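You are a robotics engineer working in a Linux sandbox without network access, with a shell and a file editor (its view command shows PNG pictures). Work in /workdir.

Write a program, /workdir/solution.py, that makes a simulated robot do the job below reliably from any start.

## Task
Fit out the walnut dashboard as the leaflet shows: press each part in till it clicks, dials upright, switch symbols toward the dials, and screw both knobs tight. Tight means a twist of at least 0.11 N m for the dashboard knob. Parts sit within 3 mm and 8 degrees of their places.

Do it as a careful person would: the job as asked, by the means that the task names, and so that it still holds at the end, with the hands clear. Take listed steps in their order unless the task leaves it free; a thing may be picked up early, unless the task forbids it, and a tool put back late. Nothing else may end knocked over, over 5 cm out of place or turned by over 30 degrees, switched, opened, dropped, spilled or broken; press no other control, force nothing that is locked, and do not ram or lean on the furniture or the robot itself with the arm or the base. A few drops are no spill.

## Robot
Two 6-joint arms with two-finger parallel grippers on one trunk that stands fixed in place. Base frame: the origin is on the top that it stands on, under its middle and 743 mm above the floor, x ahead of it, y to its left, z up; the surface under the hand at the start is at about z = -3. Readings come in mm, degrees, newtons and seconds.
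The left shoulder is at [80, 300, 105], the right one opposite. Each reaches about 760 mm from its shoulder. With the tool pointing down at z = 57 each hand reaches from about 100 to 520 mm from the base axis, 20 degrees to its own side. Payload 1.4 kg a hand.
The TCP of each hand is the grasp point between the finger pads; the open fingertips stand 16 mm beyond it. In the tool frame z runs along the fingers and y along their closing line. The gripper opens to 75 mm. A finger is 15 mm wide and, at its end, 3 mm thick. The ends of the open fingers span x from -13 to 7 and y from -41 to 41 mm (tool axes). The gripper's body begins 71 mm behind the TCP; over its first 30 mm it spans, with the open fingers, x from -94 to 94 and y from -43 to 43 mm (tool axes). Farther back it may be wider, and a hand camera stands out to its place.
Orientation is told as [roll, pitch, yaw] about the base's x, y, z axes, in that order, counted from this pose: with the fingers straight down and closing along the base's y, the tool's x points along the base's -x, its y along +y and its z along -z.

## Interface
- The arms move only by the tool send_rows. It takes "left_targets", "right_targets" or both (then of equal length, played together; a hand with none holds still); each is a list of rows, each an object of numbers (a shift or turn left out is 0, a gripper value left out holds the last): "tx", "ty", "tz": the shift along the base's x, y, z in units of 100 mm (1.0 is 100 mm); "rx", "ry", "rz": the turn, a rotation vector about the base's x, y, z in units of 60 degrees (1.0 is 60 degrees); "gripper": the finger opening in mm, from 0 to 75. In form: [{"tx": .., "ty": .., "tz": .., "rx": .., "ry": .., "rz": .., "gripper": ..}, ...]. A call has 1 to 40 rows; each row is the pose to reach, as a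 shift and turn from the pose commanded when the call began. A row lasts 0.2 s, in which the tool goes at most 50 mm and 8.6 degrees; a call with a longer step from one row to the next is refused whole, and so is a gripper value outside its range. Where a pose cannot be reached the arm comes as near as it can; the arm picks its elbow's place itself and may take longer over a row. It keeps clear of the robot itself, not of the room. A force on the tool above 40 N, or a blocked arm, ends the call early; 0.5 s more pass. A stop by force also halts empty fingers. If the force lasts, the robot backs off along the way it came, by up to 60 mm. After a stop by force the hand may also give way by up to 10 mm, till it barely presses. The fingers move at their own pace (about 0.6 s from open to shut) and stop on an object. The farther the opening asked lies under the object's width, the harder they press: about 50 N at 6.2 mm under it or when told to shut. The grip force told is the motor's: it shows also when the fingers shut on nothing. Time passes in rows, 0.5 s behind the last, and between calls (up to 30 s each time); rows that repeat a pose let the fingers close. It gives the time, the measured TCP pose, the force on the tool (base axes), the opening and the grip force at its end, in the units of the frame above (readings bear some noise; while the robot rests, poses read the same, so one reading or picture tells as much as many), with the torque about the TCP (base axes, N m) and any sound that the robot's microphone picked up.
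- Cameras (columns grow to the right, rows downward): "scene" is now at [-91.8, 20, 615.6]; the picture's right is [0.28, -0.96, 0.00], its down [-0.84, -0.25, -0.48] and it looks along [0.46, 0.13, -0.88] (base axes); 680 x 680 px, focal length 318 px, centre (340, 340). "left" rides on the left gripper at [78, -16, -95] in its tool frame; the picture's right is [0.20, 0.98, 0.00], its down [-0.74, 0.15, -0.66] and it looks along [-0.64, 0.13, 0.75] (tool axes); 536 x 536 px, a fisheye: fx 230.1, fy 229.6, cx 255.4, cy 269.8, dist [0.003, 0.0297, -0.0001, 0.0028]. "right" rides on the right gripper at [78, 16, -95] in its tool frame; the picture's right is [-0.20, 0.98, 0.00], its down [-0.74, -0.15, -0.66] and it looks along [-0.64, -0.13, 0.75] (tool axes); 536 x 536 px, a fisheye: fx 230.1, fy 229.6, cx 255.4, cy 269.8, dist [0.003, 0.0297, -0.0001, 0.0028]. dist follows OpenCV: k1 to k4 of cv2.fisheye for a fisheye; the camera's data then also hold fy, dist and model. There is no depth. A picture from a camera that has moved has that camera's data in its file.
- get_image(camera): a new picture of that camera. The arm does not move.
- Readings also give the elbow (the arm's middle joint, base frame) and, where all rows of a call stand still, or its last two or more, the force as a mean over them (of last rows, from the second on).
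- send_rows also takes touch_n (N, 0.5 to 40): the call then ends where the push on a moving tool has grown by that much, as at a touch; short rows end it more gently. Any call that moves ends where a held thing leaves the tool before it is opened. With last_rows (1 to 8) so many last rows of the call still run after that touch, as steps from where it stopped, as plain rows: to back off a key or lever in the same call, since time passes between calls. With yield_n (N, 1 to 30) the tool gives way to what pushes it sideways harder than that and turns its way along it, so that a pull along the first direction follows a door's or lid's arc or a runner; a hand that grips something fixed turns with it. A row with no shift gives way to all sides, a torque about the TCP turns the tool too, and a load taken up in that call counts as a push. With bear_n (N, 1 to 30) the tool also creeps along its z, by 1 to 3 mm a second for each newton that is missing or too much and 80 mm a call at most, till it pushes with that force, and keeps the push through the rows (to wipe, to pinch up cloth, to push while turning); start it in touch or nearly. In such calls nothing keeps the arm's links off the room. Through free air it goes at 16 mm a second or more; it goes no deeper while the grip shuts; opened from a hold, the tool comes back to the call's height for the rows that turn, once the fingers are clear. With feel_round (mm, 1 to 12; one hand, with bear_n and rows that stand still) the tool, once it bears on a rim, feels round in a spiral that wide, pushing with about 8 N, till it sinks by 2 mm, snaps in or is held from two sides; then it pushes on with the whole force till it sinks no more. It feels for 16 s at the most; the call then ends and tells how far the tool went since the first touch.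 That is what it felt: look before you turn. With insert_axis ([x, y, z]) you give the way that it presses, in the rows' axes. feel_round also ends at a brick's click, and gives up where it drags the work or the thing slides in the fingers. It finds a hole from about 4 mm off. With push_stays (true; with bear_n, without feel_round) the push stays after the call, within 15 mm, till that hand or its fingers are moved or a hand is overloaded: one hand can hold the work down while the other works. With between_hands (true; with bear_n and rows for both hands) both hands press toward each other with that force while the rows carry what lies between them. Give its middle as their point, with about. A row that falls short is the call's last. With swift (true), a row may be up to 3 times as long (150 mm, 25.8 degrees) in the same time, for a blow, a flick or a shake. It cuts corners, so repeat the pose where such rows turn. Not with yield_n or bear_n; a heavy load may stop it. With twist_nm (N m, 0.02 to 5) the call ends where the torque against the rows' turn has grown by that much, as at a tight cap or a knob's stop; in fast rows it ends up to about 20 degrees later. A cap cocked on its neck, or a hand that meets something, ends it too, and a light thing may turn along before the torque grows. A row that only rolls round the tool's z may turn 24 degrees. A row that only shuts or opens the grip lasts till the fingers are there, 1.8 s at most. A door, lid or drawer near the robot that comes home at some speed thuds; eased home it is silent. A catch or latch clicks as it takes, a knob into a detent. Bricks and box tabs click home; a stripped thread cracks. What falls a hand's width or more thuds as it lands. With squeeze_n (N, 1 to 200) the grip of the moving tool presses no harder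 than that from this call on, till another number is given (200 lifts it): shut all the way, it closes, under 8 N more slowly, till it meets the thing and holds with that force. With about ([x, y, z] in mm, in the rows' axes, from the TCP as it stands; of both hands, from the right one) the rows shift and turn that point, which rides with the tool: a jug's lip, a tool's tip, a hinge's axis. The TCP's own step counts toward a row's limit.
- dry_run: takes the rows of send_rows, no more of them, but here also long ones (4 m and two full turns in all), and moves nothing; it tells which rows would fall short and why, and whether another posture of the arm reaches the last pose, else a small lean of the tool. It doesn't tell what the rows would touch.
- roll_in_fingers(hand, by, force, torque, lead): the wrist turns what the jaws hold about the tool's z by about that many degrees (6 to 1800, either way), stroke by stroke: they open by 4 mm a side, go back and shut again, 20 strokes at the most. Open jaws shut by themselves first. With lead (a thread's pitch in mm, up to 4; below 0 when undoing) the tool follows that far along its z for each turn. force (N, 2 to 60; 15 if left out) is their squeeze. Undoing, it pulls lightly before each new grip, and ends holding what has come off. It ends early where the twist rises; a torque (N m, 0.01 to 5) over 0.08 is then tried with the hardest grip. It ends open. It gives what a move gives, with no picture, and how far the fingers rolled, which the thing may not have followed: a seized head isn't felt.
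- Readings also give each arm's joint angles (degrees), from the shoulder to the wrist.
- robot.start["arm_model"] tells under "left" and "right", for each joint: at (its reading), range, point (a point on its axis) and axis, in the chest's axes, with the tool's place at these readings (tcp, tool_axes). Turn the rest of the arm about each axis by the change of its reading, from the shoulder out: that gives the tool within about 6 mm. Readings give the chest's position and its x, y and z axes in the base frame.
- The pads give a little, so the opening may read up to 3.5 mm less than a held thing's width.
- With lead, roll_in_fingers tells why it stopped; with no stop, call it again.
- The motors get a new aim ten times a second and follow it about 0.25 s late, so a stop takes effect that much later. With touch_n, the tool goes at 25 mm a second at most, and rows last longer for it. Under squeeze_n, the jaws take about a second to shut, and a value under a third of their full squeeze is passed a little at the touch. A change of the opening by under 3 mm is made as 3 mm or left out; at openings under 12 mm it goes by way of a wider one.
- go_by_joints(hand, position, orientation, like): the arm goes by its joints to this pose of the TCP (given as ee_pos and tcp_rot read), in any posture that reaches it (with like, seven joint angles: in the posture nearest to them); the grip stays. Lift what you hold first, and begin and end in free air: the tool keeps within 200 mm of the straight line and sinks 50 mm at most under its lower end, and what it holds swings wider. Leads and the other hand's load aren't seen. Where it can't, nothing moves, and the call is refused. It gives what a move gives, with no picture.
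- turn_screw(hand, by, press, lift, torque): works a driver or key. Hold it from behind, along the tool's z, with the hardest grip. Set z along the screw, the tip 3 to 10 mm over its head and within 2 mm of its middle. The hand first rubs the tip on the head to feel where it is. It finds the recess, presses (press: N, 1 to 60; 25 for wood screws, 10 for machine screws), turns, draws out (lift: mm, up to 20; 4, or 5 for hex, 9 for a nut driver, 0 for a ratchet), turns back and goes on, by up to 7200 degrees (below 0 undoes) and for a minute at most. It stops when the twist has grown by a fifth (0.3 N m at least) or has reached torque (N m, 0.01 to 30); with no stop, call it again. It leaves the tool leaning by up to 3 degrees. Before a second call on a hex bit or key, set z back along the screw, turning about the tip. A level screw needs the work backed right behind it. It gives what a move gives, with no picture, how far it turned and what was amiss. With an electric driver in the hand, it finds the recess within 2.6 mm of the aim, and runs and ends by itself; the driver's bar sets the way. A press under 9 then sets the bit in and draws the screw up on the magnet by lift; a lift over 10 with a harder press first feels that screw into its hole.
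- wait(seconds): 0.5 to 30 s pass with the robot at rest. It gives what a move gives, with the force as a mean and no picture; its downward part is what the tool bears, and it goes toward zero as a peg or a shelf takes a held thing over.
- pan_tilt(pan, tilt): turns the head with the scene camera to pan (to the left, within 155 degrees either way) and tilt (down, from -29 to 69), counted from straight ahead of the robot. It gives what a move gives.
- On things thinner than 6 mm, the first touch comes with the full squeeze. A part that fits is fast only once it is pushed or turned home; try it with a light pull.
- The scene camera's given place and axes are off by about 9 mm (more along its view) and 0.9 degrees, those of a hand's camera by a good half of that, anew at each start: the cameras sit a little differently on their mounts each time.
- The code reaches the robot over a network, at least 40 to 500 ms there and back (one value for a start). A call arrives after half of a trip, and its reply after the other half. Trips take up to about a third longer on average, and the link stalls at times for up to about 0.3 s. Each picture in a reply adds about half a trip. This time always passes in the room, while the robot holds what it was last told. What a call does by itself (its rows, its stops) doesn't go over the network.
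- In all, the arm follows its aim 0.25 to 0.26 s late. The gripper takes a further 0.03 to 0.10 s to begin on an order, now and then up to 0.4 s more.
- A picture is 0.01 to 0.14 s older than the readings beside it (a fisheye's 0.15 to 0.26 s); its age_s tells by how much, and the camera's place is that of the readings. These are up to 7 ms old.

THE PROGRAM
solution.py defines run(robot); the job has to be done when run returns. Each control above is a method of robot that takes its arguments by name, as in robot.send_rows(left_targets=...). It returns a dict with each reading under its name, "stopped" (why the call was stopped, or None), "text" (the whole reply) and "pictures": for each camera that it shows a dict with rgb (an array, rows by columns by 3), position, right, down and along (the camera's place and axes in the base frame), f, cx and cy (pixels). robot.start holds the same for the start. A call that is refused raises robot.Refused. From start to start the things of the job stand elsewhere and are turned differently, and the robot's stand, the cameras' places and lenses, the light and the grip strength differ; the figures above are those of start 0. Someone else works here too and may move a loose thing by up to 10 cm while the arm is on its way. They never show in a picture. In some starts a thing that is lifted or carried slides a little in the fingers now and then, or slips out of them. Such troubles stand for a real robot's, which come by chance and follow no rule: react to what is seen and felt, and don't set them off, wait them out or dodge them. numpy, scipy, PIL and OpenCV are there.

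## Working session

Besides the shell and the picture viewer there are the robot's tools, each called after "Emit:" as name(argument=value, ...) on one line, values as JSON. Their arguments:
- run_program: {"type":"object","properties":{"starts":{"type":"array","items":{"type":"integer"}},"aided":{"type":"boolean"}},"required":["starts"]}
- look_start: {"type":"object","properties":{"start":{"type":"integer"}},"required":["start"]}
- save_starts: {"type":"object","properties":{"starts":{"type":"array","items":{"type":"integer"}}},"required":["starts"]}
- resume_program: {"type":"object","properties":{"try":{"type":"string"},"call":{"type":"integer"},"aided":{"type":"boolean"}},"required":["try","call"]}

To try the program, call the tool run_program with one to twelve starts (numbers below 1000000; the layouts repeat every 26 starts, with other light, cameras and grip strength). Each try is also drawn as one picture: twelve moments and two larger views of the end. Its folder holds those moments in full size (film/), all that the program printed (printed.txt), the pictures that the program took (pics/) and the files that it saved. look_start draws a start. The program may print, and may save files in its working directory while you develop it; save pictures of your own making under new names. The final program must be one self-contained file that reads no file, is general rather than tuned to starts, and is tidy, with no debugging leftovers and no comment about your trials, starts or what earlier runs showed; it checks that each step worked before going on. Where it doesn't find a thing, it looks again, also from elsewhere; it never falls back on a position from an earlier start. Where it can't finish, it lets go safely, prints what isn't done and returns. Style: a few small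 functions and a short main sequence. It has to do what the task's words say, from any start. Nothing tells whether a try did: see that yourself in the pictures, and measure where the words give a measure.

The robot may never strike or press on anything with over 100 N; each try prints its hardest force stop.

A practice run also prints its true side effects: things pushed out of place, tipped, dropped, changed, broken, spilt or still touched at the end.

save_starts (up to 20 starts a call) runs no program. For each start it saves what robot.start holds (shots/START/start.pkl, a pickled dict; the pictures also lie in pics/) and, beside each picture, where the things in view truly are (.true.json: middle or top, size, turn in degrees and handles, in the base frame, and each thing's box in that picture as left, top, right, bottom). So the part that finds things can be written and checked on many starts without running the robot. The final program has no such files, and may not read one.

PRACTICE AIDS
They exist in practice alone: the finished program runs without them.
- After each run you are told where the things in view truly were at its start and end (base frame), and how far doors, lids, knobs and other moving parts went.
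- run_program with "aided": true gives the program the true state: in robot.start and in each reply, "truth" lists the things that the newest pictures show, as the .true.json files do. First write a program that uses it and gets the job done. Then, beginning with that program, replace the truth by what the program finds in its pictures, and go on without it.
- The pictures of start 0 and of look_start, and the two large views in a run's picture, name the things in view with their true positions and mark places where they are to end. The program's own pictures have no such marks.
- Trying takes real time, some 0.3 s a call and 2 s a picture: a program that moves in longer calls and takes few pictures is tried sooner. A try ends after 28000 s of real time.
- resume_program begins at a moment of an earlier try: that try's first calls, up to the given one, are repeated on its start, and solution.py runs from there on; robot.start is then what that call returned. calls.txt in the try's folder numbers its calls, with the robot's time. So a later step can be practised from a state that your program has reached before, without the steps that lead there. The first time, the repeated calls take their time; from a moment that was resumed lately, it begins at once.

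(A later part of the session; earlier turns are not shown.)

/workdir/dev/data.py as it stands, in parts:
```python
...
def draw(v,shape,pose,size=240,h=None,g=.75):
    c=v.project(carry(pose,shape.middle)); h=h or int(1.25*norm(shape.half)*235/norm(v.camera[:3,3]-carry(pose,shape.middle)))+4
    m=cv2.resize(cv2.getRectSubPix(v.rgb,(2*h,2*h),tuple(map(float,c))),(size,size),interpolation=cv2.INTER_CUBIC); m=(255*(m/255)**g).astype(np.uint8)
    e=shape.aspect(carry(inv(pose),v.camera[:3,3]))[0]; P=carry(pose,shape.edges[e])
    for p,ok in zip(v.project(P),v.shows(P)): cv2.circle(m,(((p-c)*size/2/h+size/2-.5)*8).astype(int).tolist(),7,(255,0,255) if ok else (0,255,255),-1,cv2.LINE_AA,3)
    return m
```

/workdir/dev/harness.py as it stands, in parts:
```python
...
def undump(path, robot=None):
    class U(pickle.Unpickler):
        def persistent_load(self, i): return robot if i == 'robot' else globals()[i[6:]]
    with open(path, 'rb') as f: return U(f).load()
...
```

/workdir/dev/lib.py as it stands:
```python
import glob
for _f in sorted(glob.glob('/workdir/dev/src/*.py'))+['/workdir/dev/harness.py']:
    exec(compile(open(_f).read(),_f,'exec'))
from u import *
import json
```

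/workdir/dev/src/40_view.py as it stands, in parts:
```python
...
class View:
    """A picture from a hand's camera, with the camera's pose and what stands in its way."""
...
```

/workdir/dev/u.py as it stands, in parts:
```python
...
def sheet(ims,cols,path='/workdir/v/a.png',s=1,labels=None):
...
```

Emit:
run_program(starts=[1,2,6], aided=true)

```text
start 1: the program ran to its end; ended at 1179 s after 507 calls; force stops 0; side effects: none; picture: runs/012_start1/film.png
truly, at the start (base frame, mm): oil dial gauge middle [491.0, 309.0, 16.0], turned -51.0 degrees; water dial gauge middle [205.0, 726.0, 16.0], turned 7.0 degrees; fuel dial gauge middle [531.0, 637.0, 16.0], turned -26.0 degrees; amps dial gauge middle [227.0, 577.0, 16.0], turned 66.0 degrees; air vent middle [329.0, 751.0, 16.0], turned 31.0 degrees; air vent middle [391.0, 532.0, 16.0], turned 134.0 degrees; lights switch middle [533.0, -88.0, 6.0], turned -64.0 degrees; wipers switch middle [214.0, -221.0, 6.0], turned 8.0 degrees; hazard switch middle [121.0, 4.0, 6.0], turned 71.0 degrees; fan switch middle [491.0, -282.0, 6.0], turned -178.0 degrees; fog switch middle [605.0, -83.0, 6.0], turned -94.0 degrees; green warning lamp middle [536.0, -168.0, 3.0], turned 3.0 degrees; red warning lamp middle [151.0, -230.0, 3.0], turned 93.0 degrees; blue warning lamp middle [478.0, 44.0, 3.0], turned -134.0 degrees; cigar lighter middle [196.0, -82.0, 7.0], turned -109.0 degrees; dashboard knob middle [472.0, -32.0, 7.0], turned 155.0 degrees
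truly, at the end (base frame, mm): oil dial gauge middle [394.0, 337.0, 54.0], turned -97.0 degrees; water dial gauge middle [205.0, 726.0, 16.0], turned 7.0 degrees; fuel dial gauge middle [531.0, 637.0, 16.0], turned -26.0 degrees; amps dial gauge middle [227.0, 577.0, 16.0], turned 66.0 degrees; air vent middle [329.0, 751.0, 16.0], turned 31.0 degrees; air vent middle [391.0, 532.0, 16.0], turned 134.0 degrees; lights switch middle [287.0, 335.0, 61.0], turned -96.0 degrees; wipers switch middle [214.0, -221.0, 6.0], turned 8.0 degrees; hazard switch middle [121.0, 4.0, 6.0], turned 71.0 degrees; fan switch middle [491.0, -282.0, 6.0], turned -178.0 degrees; fog switch middle [605.0, -83.0, 6.0], turned -94.0 degrees; green warning lamp middle [328.0, 280.0, 64.0], turned 6.0 degrees; red warning lamp middle [151.0, -230.0, 3.0], turned 93.0 degrees; blue warning lamp middle [478.0, 44.0, 3.0], turned -134.0 degrees; cigar lighter middle [262.0, 46.0, 61.0], turned -152.0 degrees; dashboard knob middle [472.0, -32.0, 7.0], turned 155.0 degrees
373 chrome lighter it is not where it was seen
not done ['blue dial', 'green dial', 'red dial', 'black vent', 'black vent', 'red lamp', 'blue lamp', 'blue switch', 'red switch', 'green switch', 'yellow switch', 'black knob']

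start 2: the program ran to its end; ended at 1233 s after 508 calls; force stops 0; side effects: none; picture: runs/012_start2/film.png
truly, at the start (base frame, mm): oil dial gauge middle [325.0, 141.0, 19.0], turned -81.0 degrees; water dial gauge middle [127.0, -64.0, 19.0], turned 100.0 degrees; fuel dial gauge middle [472.0, -41.0, 19.0], turned 33.0 degrees; amps dial gauge middle [104.0, 32.0, 19.0], turned 42.0 degrees; air vent middle [562.0, 117.0, 19.0], turned 38.0 degrees; air vent middle [83.0, 143.0, 19.0], turned 161.0 degrees; lights switch middle [521.0, -682.0, 8.0], turned -178.0 degrees; wipers switch middle [178.0, -241.0, 8.0], turned 150.0 degrees; hazard switch middle [466.0, -730.0, 8.0], turned -39.0 degrees; fan switch middle [346.0, -649.0, 8.0], turned 5.0 degrees; fog switch middle [179.0, -373.0, 8.0], turned 21.0 degrees; green warning lamp middle [217.0, -680.0, 6.0], turned 39.0 degrees; red warning lamp middle [179.0, -609.0, 6.0], turned 145.0 degrees; blue warning lamp middle [523.0, -394.0, 6.0], turned -87.0 degrees; cigar lighter middle [403.0, -645.0, 9.0], turned -114.0 degrees; dashboard knob middle [624.0, -529.0, 10.0], turned 110.0 degrees
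truly, at the end (base frame, mm): oil dial gauge middle [384.0, -104.0, 57.0], turned -85.0 degrees; water dial gauge middle [127.0, -64.0, 19.0], turned 100.0 degrees; fuel dial gauge middle [472.0, -41.0, 19.0], turned 33.0 degrees; amps dial gauge middle [104.0, 32.0, 19.0], turned 42.0 degrees; air vent middle [562.0, 117.0, 19.0], turned 38.0 degrees; air vent middle [83.0, 143.0, 19.0], turned 161.0 degrees; lights switch middle [279.0, -127.0, 64.0], turned -85.0 degrees; wipers switch middle [178.0, -241.0, 8.0], turned 150.0 degrees; hazard switch middle [466.0, -730.0, 8.0], turned -39.0 degrees; fan switch middle [346.0, -649.0, 8.0], turned 5.0 degrees; fog switch middle [179.0, -373.0, 8.0], turned 21.0 degrees; green warning lamp middle [330.0, -173.0, 67.0], turned 135.0 degrees; red warning lamp middle [179.0, -609.0, 6.0], turned 145.0 degrees; blue warning lamp middle [523.0, -394.0, 6.0], turned -87.0 degrees; cigar lighter middle [311.0, -415.0, 64.0], turned 74.0 degrees; dashboard knob middle [624.0, -529.0, 10.0], turned 110.0 degrees
96 yellow dial it has moved
105 yellow dial it is not where it was seen
275 white switch no way to take it
not done ['blue dial', 'green dial', 'red dial', 'black vent', 'black vent', 'red lamp', 'blue lamp', 'blue switch', 'red switch', 'green switch', 'yellow switch', 'black knob']

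start 6: the program ran to its end; ended at 1087 s after 491 calls; force stops 0; side effects: none; picture: runs/012_start6/film.png
truly, at the start (base frame, mm): oil dial gauge middle [333.0, 314.0, 13.0], turned -168.0 degrees; water dial gauge middle [113.0, 127.0, 13.0], turned -37.0 degrees; fuel dial gauge middle [461.0, 69.0, 13.0], turned 163.0 degrees; amps dial gauge middle [184.0, 233.0, 13.0], turned -16.0 degrees; air vent middle [439.0, 259.0, 13.0], turned -166.0 degrees; air vent middle [468.0, -54.0, 13.0], turned 68.0 degrees; lights switch middle [320.0, -560.0, 3.0], turned 59.0 degrees; wipers switch middle [494.0, -187.0, 3.0], turned 153.0 degrees; hazard switch middle [476.0, -596.0, 3.0], turned -98.0 degrees; fan switch middle [198.0, -174.0, 3.0], turned 61.0 degrees; fog switch middle [337.0, -443.0, 3.0], turned -59.0 degrees; green warning lamp middle [397.0, -368.0, 0.0], turned -83.0 degrees; red warning lamp middle [456.0, -363.0, 0.0], turned -97.0 degrees; blue warning lamp middle [388.0, -546.0, 1.0], turned 72.0 degrees; cigar lighter middle [613.0, -424.0, 4.0], turned 16.0 degrees; dashboard knob middle [535.0, -344.0, 4.0], turned -151.0 degrees
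truly, at the end (base frame, mm): oil dial gauge middle [375.0, 4.0, 51.0], turned -84.0 degrees; water dial gauge middle [113.0, 127.0, 13.0], turned -37.0 degrees; fuel dial gauge middle [461.0, 69.0, 13.0], turned 163.0 degrees; amps dial gauge middle [201.0, 259.0, 19.0], turned 57.0 degrees; air vent middle [439.0, 259.0, 13.0], turned -166.0 degrees; air vent middle [468.0, -54.0, 13.0], turned 68.0 degrees; lights switch middle [271.0, -22.0, 58.0], turned -84.0 degrees; wipers switch middle [494.0, -187.0, 3.0], turned 153.0 degrees; hazard switch middle [476.0, -596.0, 3.0], turned -98.0 degrees; fan switch middle [198.0, -174.0, 3.0], turned 61.0 degrees; fog switch middle [337.0, -443.0, 3.0], turned -59.0 degrees; green warning lamp middle [397.0, -368.0, 0.0], turned -83.0 degrees; red warning lamp middle [456.0, -363.0, 0.0], turned -97.0 degrees; blue warning lamp middle [388.0, -546.0, 1.0], turned 72.0 degrees; cigar lighter middle [99.0, -472.0, 12.0], turned -167.0 degrees; dashboard knob middle [78.0, 42.0, 5.0], turned 28.0 degrees
173 green lamp it has moved
177 green lamp no way to take it
185 green lamp it has moved
193 green lamp it has moved
319 chrome lighter it is not where it was seen
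352 chrome lighter it is not where it was seen
390 chrome lighter it is not where it was seen
428 chrome lighter it is not where it was seen
not done ['blue dial', 'green dial', 'red dial', 'black vent', 'black vent', 'green lamp', 'red lamp', 'blue lamp', 'blue switch', 'red switch', 'green switch', 'yellow switch', 'chrome lighter', 'black knob']
```

```bash
cd /workdir/runs; grep -v "register" 012_start1/trace.txt | cut -c1-330
```

```text
99 survey []
99 ==== yellow dial 46.29
101 inspect yellow dial 0.48 [488.4 307.1 18.2] tilt 0
101 facing yellow dial 1.18 [488.4 307.1 18.2] tilt 0
101 plan yellow dial left 0.34 58.00 16 16 [391.3 334. 56.2] tilt 0
104 before yellow dial 0.73 [489.1 305.2 17.7] tilt 0 moved [0.7 -1.9 -0.5] [0. 0. -0.]
107 before yellow dial 0.68 [489.5 305.5 17. ] tilt 0 moved [1.1 -1.6 -1.2] [0. 0. -0.]
109 grip yellow dial [0. 0.8 -0.4] 57.00 58.00
112 watch 108 0.92 [-88.7 -211.8 119.5] 0.89
116 hold yellow dial 0.81 [389.3 334.8 98.5] tilt 3 moved [0.2 -0.1 -0. ] [0.1 2.3 -0. ]
120 hold yellow dial 0.79 [390.7 333.3 95.7] tilt 0 moved [-0.2 -0.1 0.4] [0.1 -0.2 -0.1]
130 peck yellow dial 0 [0.2 0.1 -0.2] -9.81 [3.3 0.1 9.2]
132 hold yellow dial 0.78 [390.6 334.5 80.5] tilt 0 moved [0.3 -0. -0.3] [0.1 0.3 -0. ]
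132 dipped [-0.5 -0.7 -9.7]
139 sink yellow dial 22 22 0.51
150 ! send_rows None heard: snap
150 press yellow dial left 0.45 1 [0.1 -0.3 0.1] 26.86 0.50 [-0.9 0.5 15.9]
151 ==== green lamp 47.48
154 inspect green lamp 0.70 [531.1 -170.5 5.2] tilt 79
156 inspect green lamp 0.64 [531.3 -170.9 5.2] tilt 79
156 plan green lamp right 3.09 18.80 35 -43 [260.9 -173.1 14.3] tilt 0
159 before green lamp 0.75 [529.5 -171.1 4.9] tilt 79 moved [-1.8 -0.2 -0.3] [-0. 0. 0.1]
164 before green lamp 0.70 [528.4 -171.3 5.5] tilt 79 moved [-2.8 -0.4 0.2] [-0. -0. 0.4]
171 grip green lamp [-0.3 0.7 0.5] 17.60 18.80
179 put green lamp 2.93 [0.3 -0.1 3.2]
183 inspect green lamp 0.74 [263.5 -176.3 14.3] tilt 0
183 plan green lamp left 0.40 18.80 20 20 [325.1 277.4 64.8] tilt 0
188 before green lamp 0.98 [262.3 -175.3 13.2] tilt 0 moved [-1.2 1. -1.1] [0. 0. 0.]
190 before green lamp 0.96 [262.9 -176.1 12.3] tilt 0 moved [-0.6 0.2 -2. ] [0. 0. 0.]
196 grip green lamp [0.5 0.5 0.9] 17.60 18.80
199 watch 159 0.80 [-57.1 -209.1 115.4] 0.87
203 hold green lamp 0.91 [324.3 276.7 96.6] tilt 5 moved [0.5 0. -0.8] [0.1 -4.5 -0. ]
209 hold green lamp 0.97 [325.1 278.3 93.7] tilt 3 moved [-0.8 -0.2 -0.2] [-0. 3.4 0. ]
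220 peck green lamp 0 [-0.1 0. 0.9] -9.35 [3.1 -0. 8.8]
222 hold green lamp 0.97 [323.7 277.5 76.4] tilt 7 moved [0.3 -0.1 0.5] [0. 7.6 -0. ]
222 dipped [-0.5 0.8 -9.9]
225 sink green lamp 9 9 0.55
235 ! send_rows None heard: snap
235 press green lamp left 0.41 1 [-0.2 0.2 -0.7] 25.40 0.90 [-2.1 0.4 16.7]
236 ==== white switch 52.88
239 inspect white switch 0.72 [528.5 -91.5 8.2] tilt 84
241 inspect white switch 0.72 [528.4 -91.8 8.2] tilt 84
241 plan white switch left 4.82 33.40 40 -43 [49.5 78.9 14.7] tilt 0
245 before white switch 0.86 [527.6 -93.9 6.8] tilt 84 moved [-0.8 -2.2 -1.4] [0. 0. 0.2]
248 before white switch 0.82 [530.1 -100.6 4. ] tilt 84 moved [1.7 -8.8 -4.1] [0. -0. 0.1]
256 grip white switch [1. 0.2 3.6] 33.00 33.40
265 put white switch -5.45 [0.4 -0.2 -5.4]
269 inspect white switch 0.71 [52.3 81.6 14.7] tilt 0
269 facing white switch 3.69 [52.3 81.6 14.7] tilt 0
269 plan white switch left 0.63 25.00 24 24 [284.4 332.7 61.7] tilt 0
272 before white switch 0.88 [52.4 81.4 14.6] tilt 0 moved [0.1 -0.2 -0.1] [0. 0. 0.]
275 before white switch 0.90 [52.2 81.2 14.8] tilt 0 moved [-0.1 -0.3 0. ] [0. 0. 0.]
278 grip white switch [-0.5 -0.4 0. ] 24.20 25.00
281 watch 121 0.97 [-70.9 -217.4 110.6] 0.88
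285 hold white switch 0.89 [283.6 332.8 97.1] tilt 2 moved [0. -0.2 -0.5] [0.1 -2.2 0.1]
289 hold white switch 0.89 [284.3 332.7 93.9] tilt 0 moved [0.2 -0.2 -0.2] [0. 0.5 0.1]
298 peck white switch 0 [-0.1 0. -0.5] -10.45 [4.1 0. 9.6]
300 hold white switch 0.89 [284. 332.6 77.4] tilt 2 moved [0.1 0.1 -0.9] [-0. -2.3 0.1]
300 dipped [0.1 -0.6 -9.4]
304 sink white switch 13 11 0.38
314 ! send_rows None heard: snap
314 press white switch left 0.44 1 [-0.2 -0.3 -0.2] 24.75 0.90 [-2.3 0.5 19.9]
315 ==== chrome lighter 56.76
318 inspect chrome lighter 0.61 [189.7 -84.1 9. ] tilt 83
320 inspect chrome lighter 0.58 [190.2 -84.3 9. ] tilt 83
320 plan chrome lighter right 4.72 26.60 5 5 [121. -80.8 9. ] tilt 83
323 before chrome lighter 0.57 [194. -85.1 8.8] tilt 83 moved [3.8 -0.8 -0.2] [0. 0. 0.1]
327 before chrome lighter 0.59 [193.8 -85.1 8.5] tilt 83 moved [3.6 -0.8 -0.6] [0. 0. 0.5]
330 grip chrome lighter [0.4 0. 0.3] 25.50 26.60
340 put chrome lighter -0.80 [-0.8 -0.1 -0.6]
344 inspect chrome lighter 0.63 [123.9 -81.6 9. ] tilt 83
346 inspect chrome lighter 0.53 [119.6 -81. 9. ] tilt 83
346 plan chrome lighter left 2.77 26.60 39 -43 [271.7 -83.8 17.3] tilt 0
350 before chrome lighter 0.58 [116.7 -82.6 8.1] tilt 83 moved [-2.8 -1.6 -0.9] [-0. 0. 0.6]
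352 before chrome lighter 0.48 [117.5 -86.9 6.6] tilt 83 moved [-2.1 -5.9 -2.4] [-0. -0. 0.]
354 grip chrome lighter [0.3 0.4 0.7] 25.70 26.60
362 put chrome lighter -4.41 [0.1 0.1 -4.4]
367 inspect chrome lighter 0.41 [269.9 -85.7 17.3] tilt 0
369 inspect chrome lighter 0.42 [266.6 -84.7 17.3] tilt 180
371 inspect chrome lighter 0.43 [273.4 -84.2 17.3] tilt 180
373 inspect chrome lighter 0.41 [270. -84.4 17.3] tilt 0
373 SETBACK it is not where it was seen
396 survey []
399 inspect chrome lighter 0.44 [272.4 -83.9 17.5] tilt 180
401 inspect chrome lighter 0.38 [270.1 -85.1 17.5] tilt 0
403 inspect chrome lighter 0.46 [269.9 -84.3 17.5] tilt 0
403 plan chrome lighter left 0.24 26.60 16 16 [257.7 43.8 63.8] tilt 0
407 before chrome lighter 0.64 [269.2 -84.5 17.3] tilt 0 moved [-0.7 -0.2 -0.2] [0. 0. 0.]
409 before chrome lighter 0.66 [270. -84.9 15.8] tilt 0 moved [0.1 -0.6 -1.7] [0. 0. 0.]
415 grip chrome lighter [0.2 -0.2 0.5] 25.70 26.60
419 watch 123 0.91 [-200. -107. 129.3] 0.86
423 hold chrome lighter 0.75 [258.1 45.1 100.7] tilt 1 moved [0.8 0.1 -0.6] [-0.1 -0.9 0. ]
428 hold chrome lighter 0.75 [257.1 43.5 97.9] tilt 1 moved [0.3 -0. -0.5] [-0.1 -0.5 0. ]
441 peck chrome lighter 0 [0. 0.3 0.5] -10.08 [2.6 -0. 9.7]
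443 hold chrome lighter 0.69 [256.5 44.6 79.2] tilt 10 moved [-0.6 -0.1 0.8] [0. 10.6 -0. ]
443 dipped [-0.6 0.2 -10.4]
447 sink chrome lighter 13 13 0.76
458 ! send_rows None heard: snap
458 press chrome lighter left 0.38 1 [-0.1 -0.1 0.8] 31.58 0.60 [-1.8 1.3 16.7]
459 ==== black knob 102.38
462 inspect black knob 0.87 [309.8 -119.1 9.7] tilt 0
462 plan black knob left 0.63 28.00 0 0 [304.2 431. 81.7] tilt 0
466 before black knob 0.83 [308.3 -120.7 8.2] tilt 0 moved [-1.4 -1.5 -1.5] [0. 0. 0.]
468 before black knob 0.87 [307.1 -121.3 6.3] tilt 0 moved [-2.7 -2.2 -3.4] [0. 0. 0.]
473 grip black knob [0.4 -0.4 0.8] 27.10 28.00
476 watch 29 1.08 [76.6 -229.8 126.9] 0.88
480 hold black knob 0.82 [304.2 429.9 109.5] tilt 3 moved [0. 0.1 -0.4] [0. 3.3 -0. ]
483 hold black knob 0.88 [303.5 431.3 104.4] tilt 1 moved [0.6 -0. -0.8] [-0. 0.5 0. ]
497 peck black knob 0 [-0.2 -0.3 0. ] -6.71 [0.3 0. 6.4]
499 hold black knob 0.88 [304.2 431. 91.3] tilt 1 moved [0.2 -0. -0.2] [0. -0.8 -0. ]
499 dipped [-0.2 -0.1 -6.4]
500 ! roll_in_fingers None fingers rolled: 103.0 strokes: 5
500 screw black knob [-200.4 -42. 5. ] [18.9 -6.3 116.9 66.1 -1.4 117.7] 74.80
501 ! roll_in_fingers None fingers rolled: 3.0 strokes: 3
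501 screw black knob [-194.4 -41.9 6.9] [16.9 -6. 116.4 67.6 -2.7 117.4] 75.00
502 ! roll_in_fingers None fingers rolled: 3.0 strokes: 3
502 screw black knob [-189.8 -42.8 1. ] [15.1 -5.9 117.8 66.9 -4. 117.4] 74.80
503 ! roll_in_fingers the jaws are shut, and hold nothing fingers rolled: 0.0 strokes: 0 stopped: the jaws are shut, and hold nothing
503 screw black knob [-184.5 -45.3 -0.2] [14.9 -5.9 117.8 67.9 -3. 117.6] 0.00
504 ! send_rows None heard: thud
```

```bash
cd /workdir/runs; grep -v "register\|watch" 012_start2/trace.txt | cut -c1-250
```

```text
89 survey []
89 ==== yellow dial 45.47
91 inspect yellow dial 0.57 [323.8 142.5 19.7] tilt 0
91 facing yellow dial 1.20 [323.8 142.5 19.7] tilt 0
91 plan yellow dial right 0.41 58.00 24 24 [384.4 -102.8 57.7] tilt 0
95 before yellow dial 0.39 [323.1 144.5 20.1] tilt 0 moved [-0.6 1.9 0.4] [0. 0. 0.]
96 SETBACK it has moved
99 inspect yellow dial -0.08 [334.7 159.5 25.7] tilt 85
101 inspect yellow dial 0.01 [335.8 162.9 25.7] tilt 85
103 inspect yellow dial 0.01 [335. 162. 25.7] tilt 85
105 inspect yellow dial -0.06 [328.4 164.4 19.7] tilt 0
105 SETBACK it is not where it was seen
131 survey []
133 inspect yellow dial 0.58 [325.4 219.9 19.8] tilt 0
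133 facing yellow dial 1.20 [325.4 219.9 19.8] tilt 0
133 plan yellow dial left 0.55 58.00 28 28 [384.2 -102.8 57.8] tilt 0
136 before yellow dial 0.73 [326.8 219.8 18.6] tilt 0 moved [1.4 -0.1 -1.2] [0. 0. 0.]
139 before yellow dial 0.71 [327.1 219.5 18.5] tilt 0 moved [1.7 -0.4 -1.3] [0. 0. 0.]
142 grip yellow dial [0.5 0.3 -0. ] 57.10 58.00
151 hold yellow dial 0.80 [383.2 -101.5 99.1] tilt 2 moved [0.2 0.6 -0.7] [0.2 1.6 -0.1]
156 hold yellow dial 0.81 [383.2 -102.9 99.5] tilt 0 moved [0. 0. -0.1] [0.1 -0. -0. ]
168 peck yellow dial 0 [1.3 -0.8 -0.5] -9.19 [4.8 0.4 7.8]
170 hold yellow dial 0.79 [383.3 -102.7 82.4] tilt 0 moved [0.1 0. -0.1] [0. 0.3 -0. ]
170 dipped [-0.1 -0.8 -9.4]
176 sink yellow dial 22 22 0.67
187 ! send_rows None heard: snap
187 press yellow dial right 0.49 1 [0.2 -0.5 0.4] 32.07 -0.10 [-1.2 -0.8 15. ]
188 ==== green lamp 86.18
190 inspect green lamp 0.72 [217.5 -679.9 6.8] tilt 79
192 inspect green lamp 0.65 [218.6 -679.1 7.4] tilt 90
192 plan green lamp right 3.60 18.80 -1 9 [181.3 51.5 6.8] tilt 79
195 before green lamp 0.72 [219.7 -679.9 6.6] tilt 90 moved [1.1 -0.7 -0.8] [-0. 0. -0.2]
197 before green lamp 0.83 [219. -680.1 4.7] tilt 90 moved [0.4 -1. -2.7] [-0. 0. -0.5]
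200 grip green lamp [-0.4 0.6 0.6] 17.60 18.80
208 put green lamp -4.28 [-0. 0.5 -4.3]
212 inspect green lamp 0.66 [180.5 46.5 6.8] tilt 79
215 inspect green lamp 0.61 [180.8 46.2 6.8] tilt 79
215 plan green lamp left 1.10 18.80 -34 44 [330.8 -171.6 66.4] tilt 0
218 before green lamp 0.84 [180.5 46.7 6.5] tilt 79 moved [-0.2 0.5 -0.3] [0. -0. 0.1]
221 before green lamp 0.78 [180.8 46.9 5.7] tilt 79 moved [-0. 0.7 -1.1] [0. -0. 0.4]
229 grip green lamp [0.9 -2.2 0.1] 17.60 18.80
236 hold green lamp 0.78 [329.2 -170.5 100. ] tilt 5 moved [0.3 0.6 -1.7] [-0. -5. 0.]
241 hold green lamp 0.81 [330.1 -171.9 94.8] tilt 1 moved [0.4 0. -0.4] [0. 0.7 -0. ]
253 peck green lamp 0 [-0.7 -0.1 -1.9] -10.23 [5.7 -0.4 8.6]
255 hold green lamp 0.88 [330.3 -171.3 76. ] tilt 8 moved [1. -0.1 1.2] [0. 8.9 -0. ]
255 dipped [-0. -0.2 -11.9]
258 sink green lamp 7 7 0.36
270 ! send_rows None heard: snap
270 press green lamp right 0.40 1 [1.4 -0.2 -0.9] 21.87 0.00 [-1.1 -0.7 13.7]
271 ==== white switch 92.56
273 inspect white switch 0.66 [521.4 -681.2 9.7] tilt 84
275 inspect white switch 0.64 [521.6 -681.3 9.7] tilt 84
275 SETBACK no way to take it
277 inspect white switch 0.72 [521.8 -680.8 9.7] tilt 84
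279 inspect white switch 0.73 [522.3 -680.9 9.7] tilt 84
279 plan white switch right 7.50 36.60 38 38 [128. -735.9 9.7] tilt 84
282 before white switch 0.90 [523.8 -680.4 8.6] tilt 84 moved [1.5 0.6 -1.1] [0. -0. 1.2]
285 before white switch 0.72 [523.6 -679.3 9.4] tilt 84 moved [1.3 1.6 -0.4] [0. -0. 2.]
293 grip white switch [0.2 -0.1 1.8] 36.40 36.60
303 put white switch -0.59 [0.5 -3.3 -0.5]
307 inspect white switch 0.69 [127.5 -738.4 9.7] tilt 84
309 inspect white switch 0.70 [127.7 -738.3 9.7] tilt 84
309 plan white switch right 2.99 33.40 -35 48 [269.8 -633.5 16.3] tilt 0
313 before white switch 0.82 [126.3 -740.2 9. ] tilt 84 moved [-1.4 -1.9 -0.8] [-0. -0. -0.3]
317 before white switch 0.70 [127.2 -739.7 9.4] tilt 84 moved [-0.5 -1.4 -0.4] [-0. -0. -0.1]
323 grip white switch [-0.2 0.2 0.5] 33.30 33.40
332 put white switch 1.50 [-0.9 -0.2 1.9]
336 inspect white switch 0.80 [260.8 -642.3 16.3] tilt 0
336 facing white switch 3.72 [260.8 -642.3 16.3] tilt 0
336 plan white switch right 0.46 33.40 4 4 [279.7 -125.8 63.3] tilt 0
339 before white switch 0.98 [258.9 -643.7 16.2] tilt 0 moved [-1.9 -1.4 -0.1] [0. 0. 0.]
342 before white switch 0.91 [259.1 -643.8 15.8] tilt 0 moved [-1.7 -1.5 -0.5] [0. 0. 0.]
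345 grip white switch [0.3 0.4 -0.3] 33.00 33.40
352 hold white switch 0.85 [278.9 -125. 99.6] tilt 0 moved [0.7 0.7 -0.6] [0.1 -0.1 -0. ]
355 hold white switch 0.91 [278.8 -125.1 95.6] tilt 1 moved [0.1 0.1 -0.1] [0.1 -0.5 -0. ]
363 peck white switch 0 [0.3 -0.1 1.6] -9.44 [0.6 -0. 9.4]
365 hold white switch 0.91 [279.5 -124.5 78.7] tilt 2 moved [-0.4 0. 0.2] [0.1 -2.2 -0. ]
365 dipped [-1. -0.1 -9.6]
369 sink white switch 13 12 0.28
379 ! send_rows None heard: snap
379 press white switch right 0.42 1 [-0.3 0.5 -0.5] 25.40 1.00 [-2. -2. 17.1]
380 ==== chrome lighter 98.50
382 inspect chrome lighter 0.55 [405.6 -644.8 10.6] tilt 83
384 inspect chrome lighter 0.51 [407.4 -645.7 10.6] tilt 83
384 plan chrome lighter right 3.16 26.60 35 -47 [327. 109.1 18.9] tilt 0
387 before chrome lighter 0.46 [405.9 -646.8 8.4] tilt 83 moved [-1.5 -1.1 -2.2] [-0. 0. -0.2]
390 before chrome lighter 0.56 [404. -650.9 7. ] tilt 83 moved [-3.4 -5.1 -3.6] [-0. -0. -0.6]
392 grip chrome lighter [0.4 0.2 -1. ] 25.80 26.60
402 put chrome lighter 0.96 [0.3 -0.2 1.1]
407 inspect chrome lighter 0.48 [326.5 108.5 18.9] tilt 180
409 inspect chrome lighter 0.44 [322.8 106.8 18.9] tilt 0
411 inspect chrome lighter 0.45 [324.1 107.4 18.9] tilt 0
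411 plan chrome lighter right 0.32 26.60 16 16 [312.3 -414.1 65.2] tilt 0
415 before chrome lighter 0.61 [321.6 106.8 18.3] tilt 0 moved [-2.5 -0.6 -0.6] [0. 0. -0.]
417 before chrome lighter 0.53 [322.6 107.8 16. ] tilt 0 moved [-1.5 0.4 -2.9] [0. 0. -0.]
419 grip chrome lighter [0.8 -0.1 0.8] 25.80 26.60
426 hold chrome lighter 0.76 [311.4 -416. 100.7] tilt 1 moved [-0.2 0. 0.3] [-0. -1.4 0. ]
430 hold chrome lighter 0.77 [312.3 -414.8 97.5] tilt 1 moved [0.2 0. 0. ] [0. -0.9 -0. ]
442 peck chrome lighter 0 [1. 0.1 0.1] -9.49 [1.2 -0.1 9.5]
444 hold chrome lighter 0.64 [313.5 -414.7 80.7] tilt 1 moved [-0.5 -0.1 0.7] [-0.1 0. 0. ]
444 dipped [0.7 1.1 -10.1]
448 sink chrome lighter 13 13 0.93
459 ! send_rows None heard: snap
459 press chrome lighter right 0.39 1 [-0.4 0.3 -0.3] 26.17 0.40 [-1.7 0.9 17.4]
460 ==== black knob 104.41
462 inspect black knob 0.87 [143.6 -460. 11. ] tilt 0
462 plan black knob right 0.55 28.00 0 0 [279.2 -25.5 83. ] tilt 0
465 before black knob 0.84 [143.9 -462.8 9.3] tilt 0 moved [0.3 -2.8 -1.7] [0. 0. -0.]
468 before black knob 0.89 [143.9 -463.9 7.9] tilt 0 moved [0.4 -4. -3.1] [0. 0. -0.]
471 grip black knob [0.1 -0.6 0.1] 26.90 28.00
478 hold black knob 0.84 [278. -25.1 110.8] tilt 3 moved [1.2 -0. -1.7] [-0. 2.8 0. ]
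483 hold black knob 0.90 [278.5 -25.4 105.8] tilt 0 moved [0.5 0.1 -0.6] [-0. -0.2 0. ]
498 peck black knob 0 [-0.4 -0.1 0.5] -7.33 [-0.3 -0.5 7.2]
500 hold black knob 0.85 [279.1 -25.9 92.3] tilt 2 moved [0.8 0.1 -0.7] [-0. 2.4 0. ]
500 dipped [-0.4 0.2 -6.7]
501 ! roll_in_fingers None fingers rolled: 54.0 strokes: 3
501 screw black knob [-200. -43.9 0.8] [44.1 18.6 89.3 73.8 1.7 86.8] 74.80
502 ! roll_in_fingers None fingers rolled: 56.0 strokes: 2
502 screw black knob [-199.9 -42.5 -5.9] [44.6 13.6 97.3 70.6 1.1 117.7] 74.50
503 ! roll_in_fingers None fingers rolled: 101.0 strokes: 3
503 screw black knob [-202.6 -44.3 -7.7] [44.6 15.4 95.4 70.6 1.2 106.8] 75.00
504 ! roll_in_fingers None fingers rolled: 22.0 strokes: 3
504 screw black knob [-202.4 -42. -7.6] [44.6 13.3 98.2 69.2 0.7 117.7] 75.00
```

```bash
cd /workdir/runs; grep -v "register\|watch" 012_start6/trace.txt | cut -c1-250
```

```text
103 survey []
103 ==== yellow dial 44.78
105 inspect yellow dial 0.62 [331.8 312.9 16. ] tilt 0
105 facing yellow dial 1.20 [331.8 312.9 16. ] tilt 0
105 plan yellow dial left 0.63 58.00 16 16 [370.9 2.3 54. ] tilt 0
108 before yellow dial 0.74 [332. 311.3 15.4] tilt 0 moved [0.3 -1.6 -0.6] [0. 0. -0.]
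111 before yellow dial 0.77 [331.8 311.3 15.8] tilt 0 moved [0.1 -1.6 -0.2] [0. 0. -0.]
116 grip yellow dial [-0.2 0.1 0.5] 57.00 58.00
123 hold yellow dial 0.79 [369.5 0.9 96.5] tilt 2 moved [0.1 0.1 -0.3] [0.2 1.5 -0.1]
128 hold yellow dial 0.79 [371.3 3.8 93.8] tilt 0 moved [-0. 0. 0.] [0. 0. -0.]
140 peck yellow dial 0 [0.4 0.9 -1.4] -10.59 [3.8 0.3 9.9]
142 hold yellow dial 0.78 [370.5 2.7 77.8] tilt 1 moved [0.2 -0.1 -0.1] [0.1 0.4 -0. ]
142 dipped [-0.3 -0.2 -10.3]
149 sink yellow dial 21 21 0.07
164 ! send_rows None heard: snap
164 press yellow dial right 0.52 1 [1. 0.2 0.2] 38.56 0.80 [-1.4 -1.5 16.5]
165 ==== green lamp 46.05
167 inspect green lamp 0.67 [392.1 -370.6 3.7] tilt 90
169 inspect green lamp 0.68 [392.1 -370.4 3.7] tilt 90
169 plan green lamp right 3.93 35.70 -1 -1 [87.5 -549. 3.7] tilt 90
172 before green lamp 0.00 [392.1 -370.4 3.7] tilt 90 moved [-0. 0. 0.] [0. 0. 0.]
173 SETBACK it has moved
175 inspect green lamp 0.65 [390.3 -370.6 3.1] tilt 79
177 inspect green lamp 0.64 [390.2 -370.5 3.1] tilt 79
177 SETBACK no way to take it
179 inspect green lamp 0.65 [390.3 -370. 3.1] tilt 79
181 inspect green lamp 0.67 [391.5 -369.8 3.7] tilt 90
181 plan green lamp right 3.93 35.70 -1 -1 [89.1 -563.9 3.7] tilt 90
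184 before green lamp 0.00 [391.5 -369.8 3.7] tilt 90 moved [-0. 0. 0.] [-0. -0. -0.]
185 SETBACK it has moved
187 inspect green lamp 0.68 [390.6 -370.5 3.1] tilt 79
189 inspect green lamp 0.62 [391.1 -369.9 3.7] tilt 90
189 plan green lamp right 3.98 35.70 -1 -1 [261.9 -485.6 3.7] tilt 90
192 before green lamp 0.00 [391.1 -369.9 3.7] tilt 90 moved [0. 0. 0.] [0. -0. -0.]
193 SETBACK it has moved
193 ==== white switch 60.61
195 inspect white switch 0.70 [314.1 -559.6 6. ] tilt 84
197 inspect white switch 0.68 [313.4 -560.5 6. ] tilt 84
197 plan white switch right 3.30 33.40 -35 48 [85.6 -96.8 12.6] tilt 0
200 before white switch 0.75 [312.9 -560.1 6.2] tilt 84 moved [-0.5 0.4 0.1] [-0. 0. -0.]
203 before white switch 0.79 [313.1 -560.1 6.2] tilt 84 moved [-0.3 0.4 0.2] [-0. -0. 0.3]
206 grip white switch [-0.2 -0.1 -0.4] 33.10 33.40
215 put white switch -1.20 [-0.2 1.3 -0.8]
219 inspect white switch 0.82 [86.3 -97. 12.6] tilt 0
219 facing white switch 3.41 [86.3 -97. 12.6] tilt 0
219 plan white switch right 0.40 33.40 12 12 [266.9 -22.6 59.6] tilt 0
222 before white switch 1.00 [87. -96.7 12.3] tilt 0 moved [0.7 0.3 -0.3] [0. 0. 0.]
224 before white switch 0.93 [86.8 -96.6 12.2] tilt 0 moved [0.5 0.4 -0.4] [0. 0. 0.]
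226 grip white switch [-0.2 -0.3 -0.4] 33.10 33.40
233 hold white switch 0.88 [268.7 -21. 97.1] tilt 1 moved [-0.8 -0. -0.2] [0.1 -0.8 -0. ]
236 hold white switch 0.92 [266.9 -22.8 90.5] tilt 0 moved [-0. -0. -0.] [0.2 -0.2 -0. ]
249 peck white switch 0 [-0.5 -0.3 -1. ] -0.44 [1.4 1.6 -1.7]
252 hold white switch 0.91 [266.9 -24.4 95.2] tilt 0 moved [-0. 0. 0.1] [0.1 0.1 0. ]
256 hold white switch 0.92 [267.4 -22.4 91.2] tilt 0 moved [-0.1 0. 0.2] [0.1 -0.3 0.1]
268 peck white switch 1 [-0.3 -0.2 1. ] -9.53 [0.8 0.3 9.6]
270 hold white switch 0.93 [266.8 -23.3 74.4] tilt 4 moved [0.4 0. -0.1] [0.1 3.7 -0. ]
270 dipped [0.3 -0.2 -10.1]
275 sink white switch 13 13 0.07
285 ! send_rows None heard: snap
285 press white switch right 0.41 1 [-0.5 -1.3 -1. ] 27.19 -0.40 [-1.8 -1.3 13.9]
286 ==== chrome lighter 63.70
288 inspect chrome lighter 0.59 [604.1 -426.9 6.9] tilt 83
290 inspect chrome lighter 0.57 [605.2 -427.8 6.9] tilt 83
290 plan chrome lighter right 2.94 26.60 35 -47 [94.7 -472.9 15.1] tilt 0
293 before chrome lighter 0.56 [609.1 -426.8 6.2] tilt 83 moved [3.9 1. -0.7] [-0. 0. 0.5]
296 before chrome lighter 0.58 [615. -424.6 3.9] tilt 83 moved [9.8 3.2 -2.9] [-0. 0. 0.2]
299 grip chrome lighter [-0.6 -0.2 -0.4] 26.00 26.60
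309 put chrome lighter -2.26 [0.4 0.2 -2.1]
313 inspect chrome lighter 0.42 [93.2 -470.1 15.1] tilt 180
315 inspect chrome lighter 0.41 [91.9 -473.3 15.1] tilt 0
317 inspect chrome lighter 0.43 [92.8 -473.6 15.1] tilt 0
319 inspect chrome lighter 0.39 [99.3 -480.9 6.9] tilt 83
319 SETBACK it is not where it was seen
344 survey []
346 inspect chrome lighter 0.39 [172.3 262.4 7.2] tilt 83
348 inspect chrome lighter 0.25 [174.9 246.3 7.2] tilt 83
350 inspect chrome lighter 0.26 [179.7 242.9 7.2] tilt 83
352 inspect chrome lighter 0.24 [165.1 252.8 7.2] tilt 83
352 SETBACK it is not where it was seen
382 survey ['green dial']
384 inspect chrome lighter 0.39 [459. 96.5 7.1] tilt 83
386 inspect chrome lighter 0.36 [466.8 70. 7.1] tilt 83
388 inspect chrome lighter 0.41 [462.7 74.7 7.1] tilt 83
390 inspect chrome lighter 0.38 [477.4 67.5 7.1] tilt 83
390 SETBACK it is not where it was seen
420 survey ['green dial']
422 inspect chrome lighter 0.33 [106.7 150.9 15.4] tilt 180
424 inspect chrome lighter 0.31 [106.1 150.8 15.4] tilt 180
426 inspect chrome lighter 0.30 [105.7 150.8 7.1] tilt 83
428 inspect chrome lighter 0.29 [108.8 151.3 7.1] tilt 83
428 SETBACK it is not where it was seen
428 ==== black knob 164.14
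431 inspect black knob 0.87 [421.4 -446.8 7.5] tilt 0
431 plan black knob right 2.10 28.00 8 8 [99.8 55.2 7.5] tilt 0
434 before black knob 0.91 [422.8 -448.2 6.4] tilt 0 moved [1.4 -1.4 -1.1] [0. 0. 0.]
437 before black knob 0.84 [423.5 -448.4 5.5] tilt 0 moved [2.1 -1.6 -2. ] [0. 0. 0.]
439 grip black knob [-0.2 0.1 -0.8] 26.90 28.00
449 put black knob -2.57 [-0.4 0.4 -2.4]
454 inspect black knob 0.85 [101.1 50.4 7.5] tilt 0
454 plan black knob left 0.34 28.00 0 0 [264.4 77.5 79.5] tilt 0
457 before black knob 0.84 [101.8 49.4 5.9] tilt 0 moved [0.6 -1. -1.6] [0. 0. 0.]
460 before black knob 0.93 [102.5 48. 4.1] tilt 0 moved [1.4 -2.4 -3.4] [0. 0. 0.]
462 grip black knob [-0. 0.3 0. ] 26.90 28.00
469 hold black knob 0.73 [264.4 78.9 103.7] tilt 2 moved [-1.2 0.7 0.7] [0.1 -2.5 0. ]
472 hold black knob 0.75 [263.9 78.5 101.8] tilt 3 moved [1. 0. -0.9] [0. 3.6 0. ]
484 peck black knob 0 [0.2 -0. -0.7] -5.26 [2. -0. 4.4]
486 hold black knob 0.80 [261.3 79.7 92.3] tilt 1 moved [1.6 -0.3 -1.7] [0. 1.8 -0. ]
486 dipped [-1.2 3.9 -3.2]
487 ! roll_in_fingers the grip shut on nothing heard: thud fingers rolled: 110.0 strokes: 2 stopped: the grip shut on nothing
487 screw black knob [-201.4 -51.1 6.2] [-38.3 7.8 102.8 69. 1. -70.9] 0.50
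```

```bash
cd /workdir/dev; cat >> data.py <<'E'
def cell_of(run,n=0):
    F=sorted(glob.glob(f'/workdir/runs/{run}/c[0-9]*.pkl')); f=[x for x in F if int(x[-8:-4])<=n] or F[:1]
    return undump(f[-1]) if f else undump(f'/workdir/runs/{run}/state.pkl')[0]
def records(run,lo=0,hi=1e9,tags=None):
    cell=cell_of(run); A={a.name:a for a in cell.arms}
    for f in sorted(glob.glob(f'/workdir/runs/{run}/tr/*.pkl')):
        n,tag=os.path.basename(f)[:-4].split('_')
        if not lo<=int(n)<=hi or (tags and tag not in tags): continue
        n,tag,shape,colour,pose,VV,keep,truth=undump(f); V=[]
        for d in VV: v=View.__new__(View); v.__dict__.update(d); v.arm=A[d['arm']]; V.append(v)
        yield types.SimpleNamespace(run=run,n=n,tag=tag,shape=shape,colour=colour,pose=pose,views=V,keep=keep,truth=truth)
E
cat > show.py <<'E'
# show.py run:lo-hi[:tags[:shapes]] ...
from data import *
o=[];lab=[]
for spec in sys.argv[1:]:
    s=spec.split(':')+['']*3; lo,hi=(list(map(int,s[1].split('-')))*2)[:2] if s[1] else (0,1e9)
    for r in records(s[0],lo,hi,s[2] and s[2].split(',')):
        if r.pose is None or (s[3] and r.shape.name not in s[3]): continue
        for v in (r.views if r.tag=='hold' else r.views[-1:]): o.append((v,r.shape,r.pose)); lab.append(f'{s[0][9:]}:{r.n} {r.tag}')
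sheet([draw(*x,200 if len(o)>18 else 300) for x in o[:63]],9 if len(o)>18 else 6,labels=lab)
E
cat > moved.py <<'E'
# when did things move (aided runs)
from data import *
cell,log=undump(f'../runs/{sys.argv[1]}/state.pkl')[:2]; last={}
for l in log:
    for t in l[3].get('truth') or []:
        if sys.argv[2] in t['name']:
            k=(*t['centre'],t['tilt'],t['yaw'])
            if k not in last: print(l[0],'(before:',max(last.values(),default=0),')',t['name'],k,{a:b for a,b in t.items() if a not in('name','centre','size','yaw','tilt','foot_top_z','box')} or '')
            last[k]=l[0]
E
python moved.py 012_start6 amps; python moved.py 012_start2 knob | tail -8;  python show.py 012_start1:460-500:hold,before 012_start6:460-500:hold 012_start2:478-483:hold
```

```text
1 (before: 0 ) amps dial gauge (184.0, 233.0, 13.0, 0, -16.0) 
345 (before: 344 ) amps dial gauge (200.0, 292.0, 13.0, 0, -16.0) 
347 (before: 346 ) amps dial gauge (198.0, 278.0, 19.0, 84, -62.0) 
349 (before: 348 ) amps dial gauge (201.0, 259.0, 19.0, 85, 57.0) 
1 (before: 0 ) dashboard knob (624.0, -529.0, 10.0, 0, 110.0) 
11 (before: 11 ) dashboard knob (142.0, -461.0, 10.0, 0, 89.0) 
```

View /workdir/v/a.png

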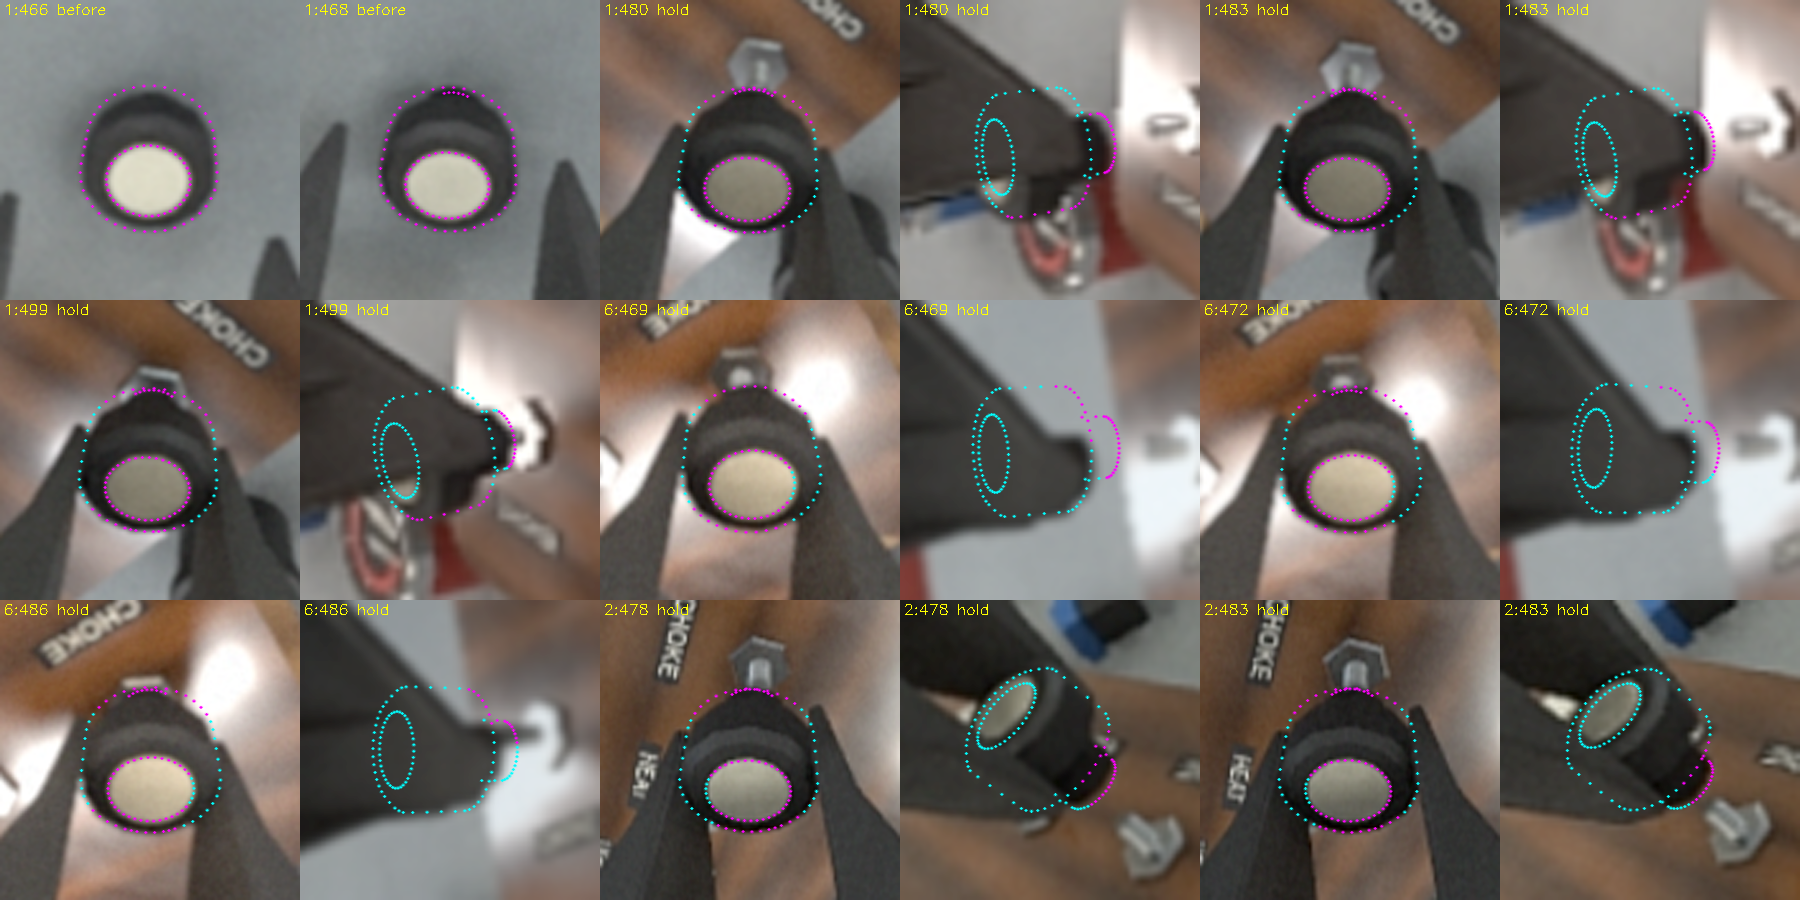

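```bash
cd /workdir/runs; for s in 1 2 6; do grep -A2 "watch" 012_start$s/trace.txt | grep -v '^--' | paste - - - | sed 's/register//g' | cut -c1-200; done; cd ../dev; python show.py 012_start1:245-248 012_start1:350-352 012_start6:293-296 012_start2:387-390 012_start1:367-373 012_start6:313-317 012_start6:172 012_start2:95 012_start2:285
```

```text
112 watch 108 0.92 [-88.7 -211.8 119.5] 0.89	115  left 5 [-0.3 0.6 -0.1 -0.2 -0.1 0.3]	116  right 6 [0.2 0.9 0.4 0. 0. -0.3]
199 watch 159 0.80 [-57.1 -209.1 115.4] 0.87	202  left 8 [-0.3 -0.6 -0.3 -0.2 -0.1 -0.2]	203  right 6 [0.7 -0.1 0.5 -0.1 -0.2 0.2]
281 watch 121 0.97 [-70.9 -217.4 110.6] 0.88	284  left 6 [-0.6 -0.4 -0.3 0. -0.1 -0.3]	285  right 9 [0.5 -0.3 0.7 -0.2 -0.6 -0.1]
419 watch 123 0.91 [-200. -107. 129.3] 0.86	422  left 4 [0. 0.4 -0.2 0. -0.1 0.2]	423  right 4 [0. 0.2 0.2 -0.2 -0. 0.2]
476 watch 29 1.08 [76.6 -229.8 126.9] 0.88	479  left 3 [-0.5 -0.7 -0.1 -0.1 0.1 0. ]	480  right 8 [0.1 0.3 0.2 -0.2 -0.1 -0.7]
147 watch 182 0.76 [-115.8 -180.8 122.9] 0.86	150  left 8 [-0.1 0. -0.2 0.2 -0.2 -0.1]	151  right 10 [-0.2 -0.6 -0.3 0.6 0.1 -0.1]
232 watch 77 1.06 [-189.7 -149.9 138.2] 0.87	235  left 4 [0. 0.1 0.2 0.2 -0.1 0.5]	236  right 8 [-0.1 -0.8 0.1 0.9 0.3 -0.8]
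348 watch 43 2.02 [-148.4 197.2 148.5] 0.45	351  right 4 [0.3 -0.4 0.2 -0.1 -0. -0.2]	352  left 4 [0.6 0.2 -0.1 0.4 -0.2 0.2]
422 watch 28 1.25 [-74.1 186.2 122.2] 0.58	425  right 4 [-0.4 -0.3 -0.3 0.1 -0. 0. ]	426  left 7 [0.7 0.1 0.2 0.4 -0.3 0.2]
474 watch 59 1.17 [32.2 191.3 119.6] 0.59	477  right 2 [-0.4 -0.8 0.4 -0. 0.2 0.4]	478  left 1 [0.9 0.1 -0.5 0.2 -0.3 0.2]
119 watch 167 0.87 [-44.4 -220.5 125.3] 0.87	122  left 5 [-0.9 -0.1 -0.2 0.4 0.2 -0.6]	123  right 8 [0.4 -0.8 -1. 0.3 0.3 -0.5]
229 watch 59 1.53 [-236.1 107.2 122.2] 0.78	232  right 4 [0.3 0.1 -0.3 -0.1 -0.1 0.4]	233  left 2 [-0. -0.9 0.2 -0.2 -0.1 -0.3]
465 watch 151 1.03 [-44.9 -214.6 107.6] 0.80	468  left 8 [-0.4 0.3 -1. 0.3 0.2 -0.2]	469  right 3 [0.1 -0.5 -0.4 -0.2 0.1 0.1]
```

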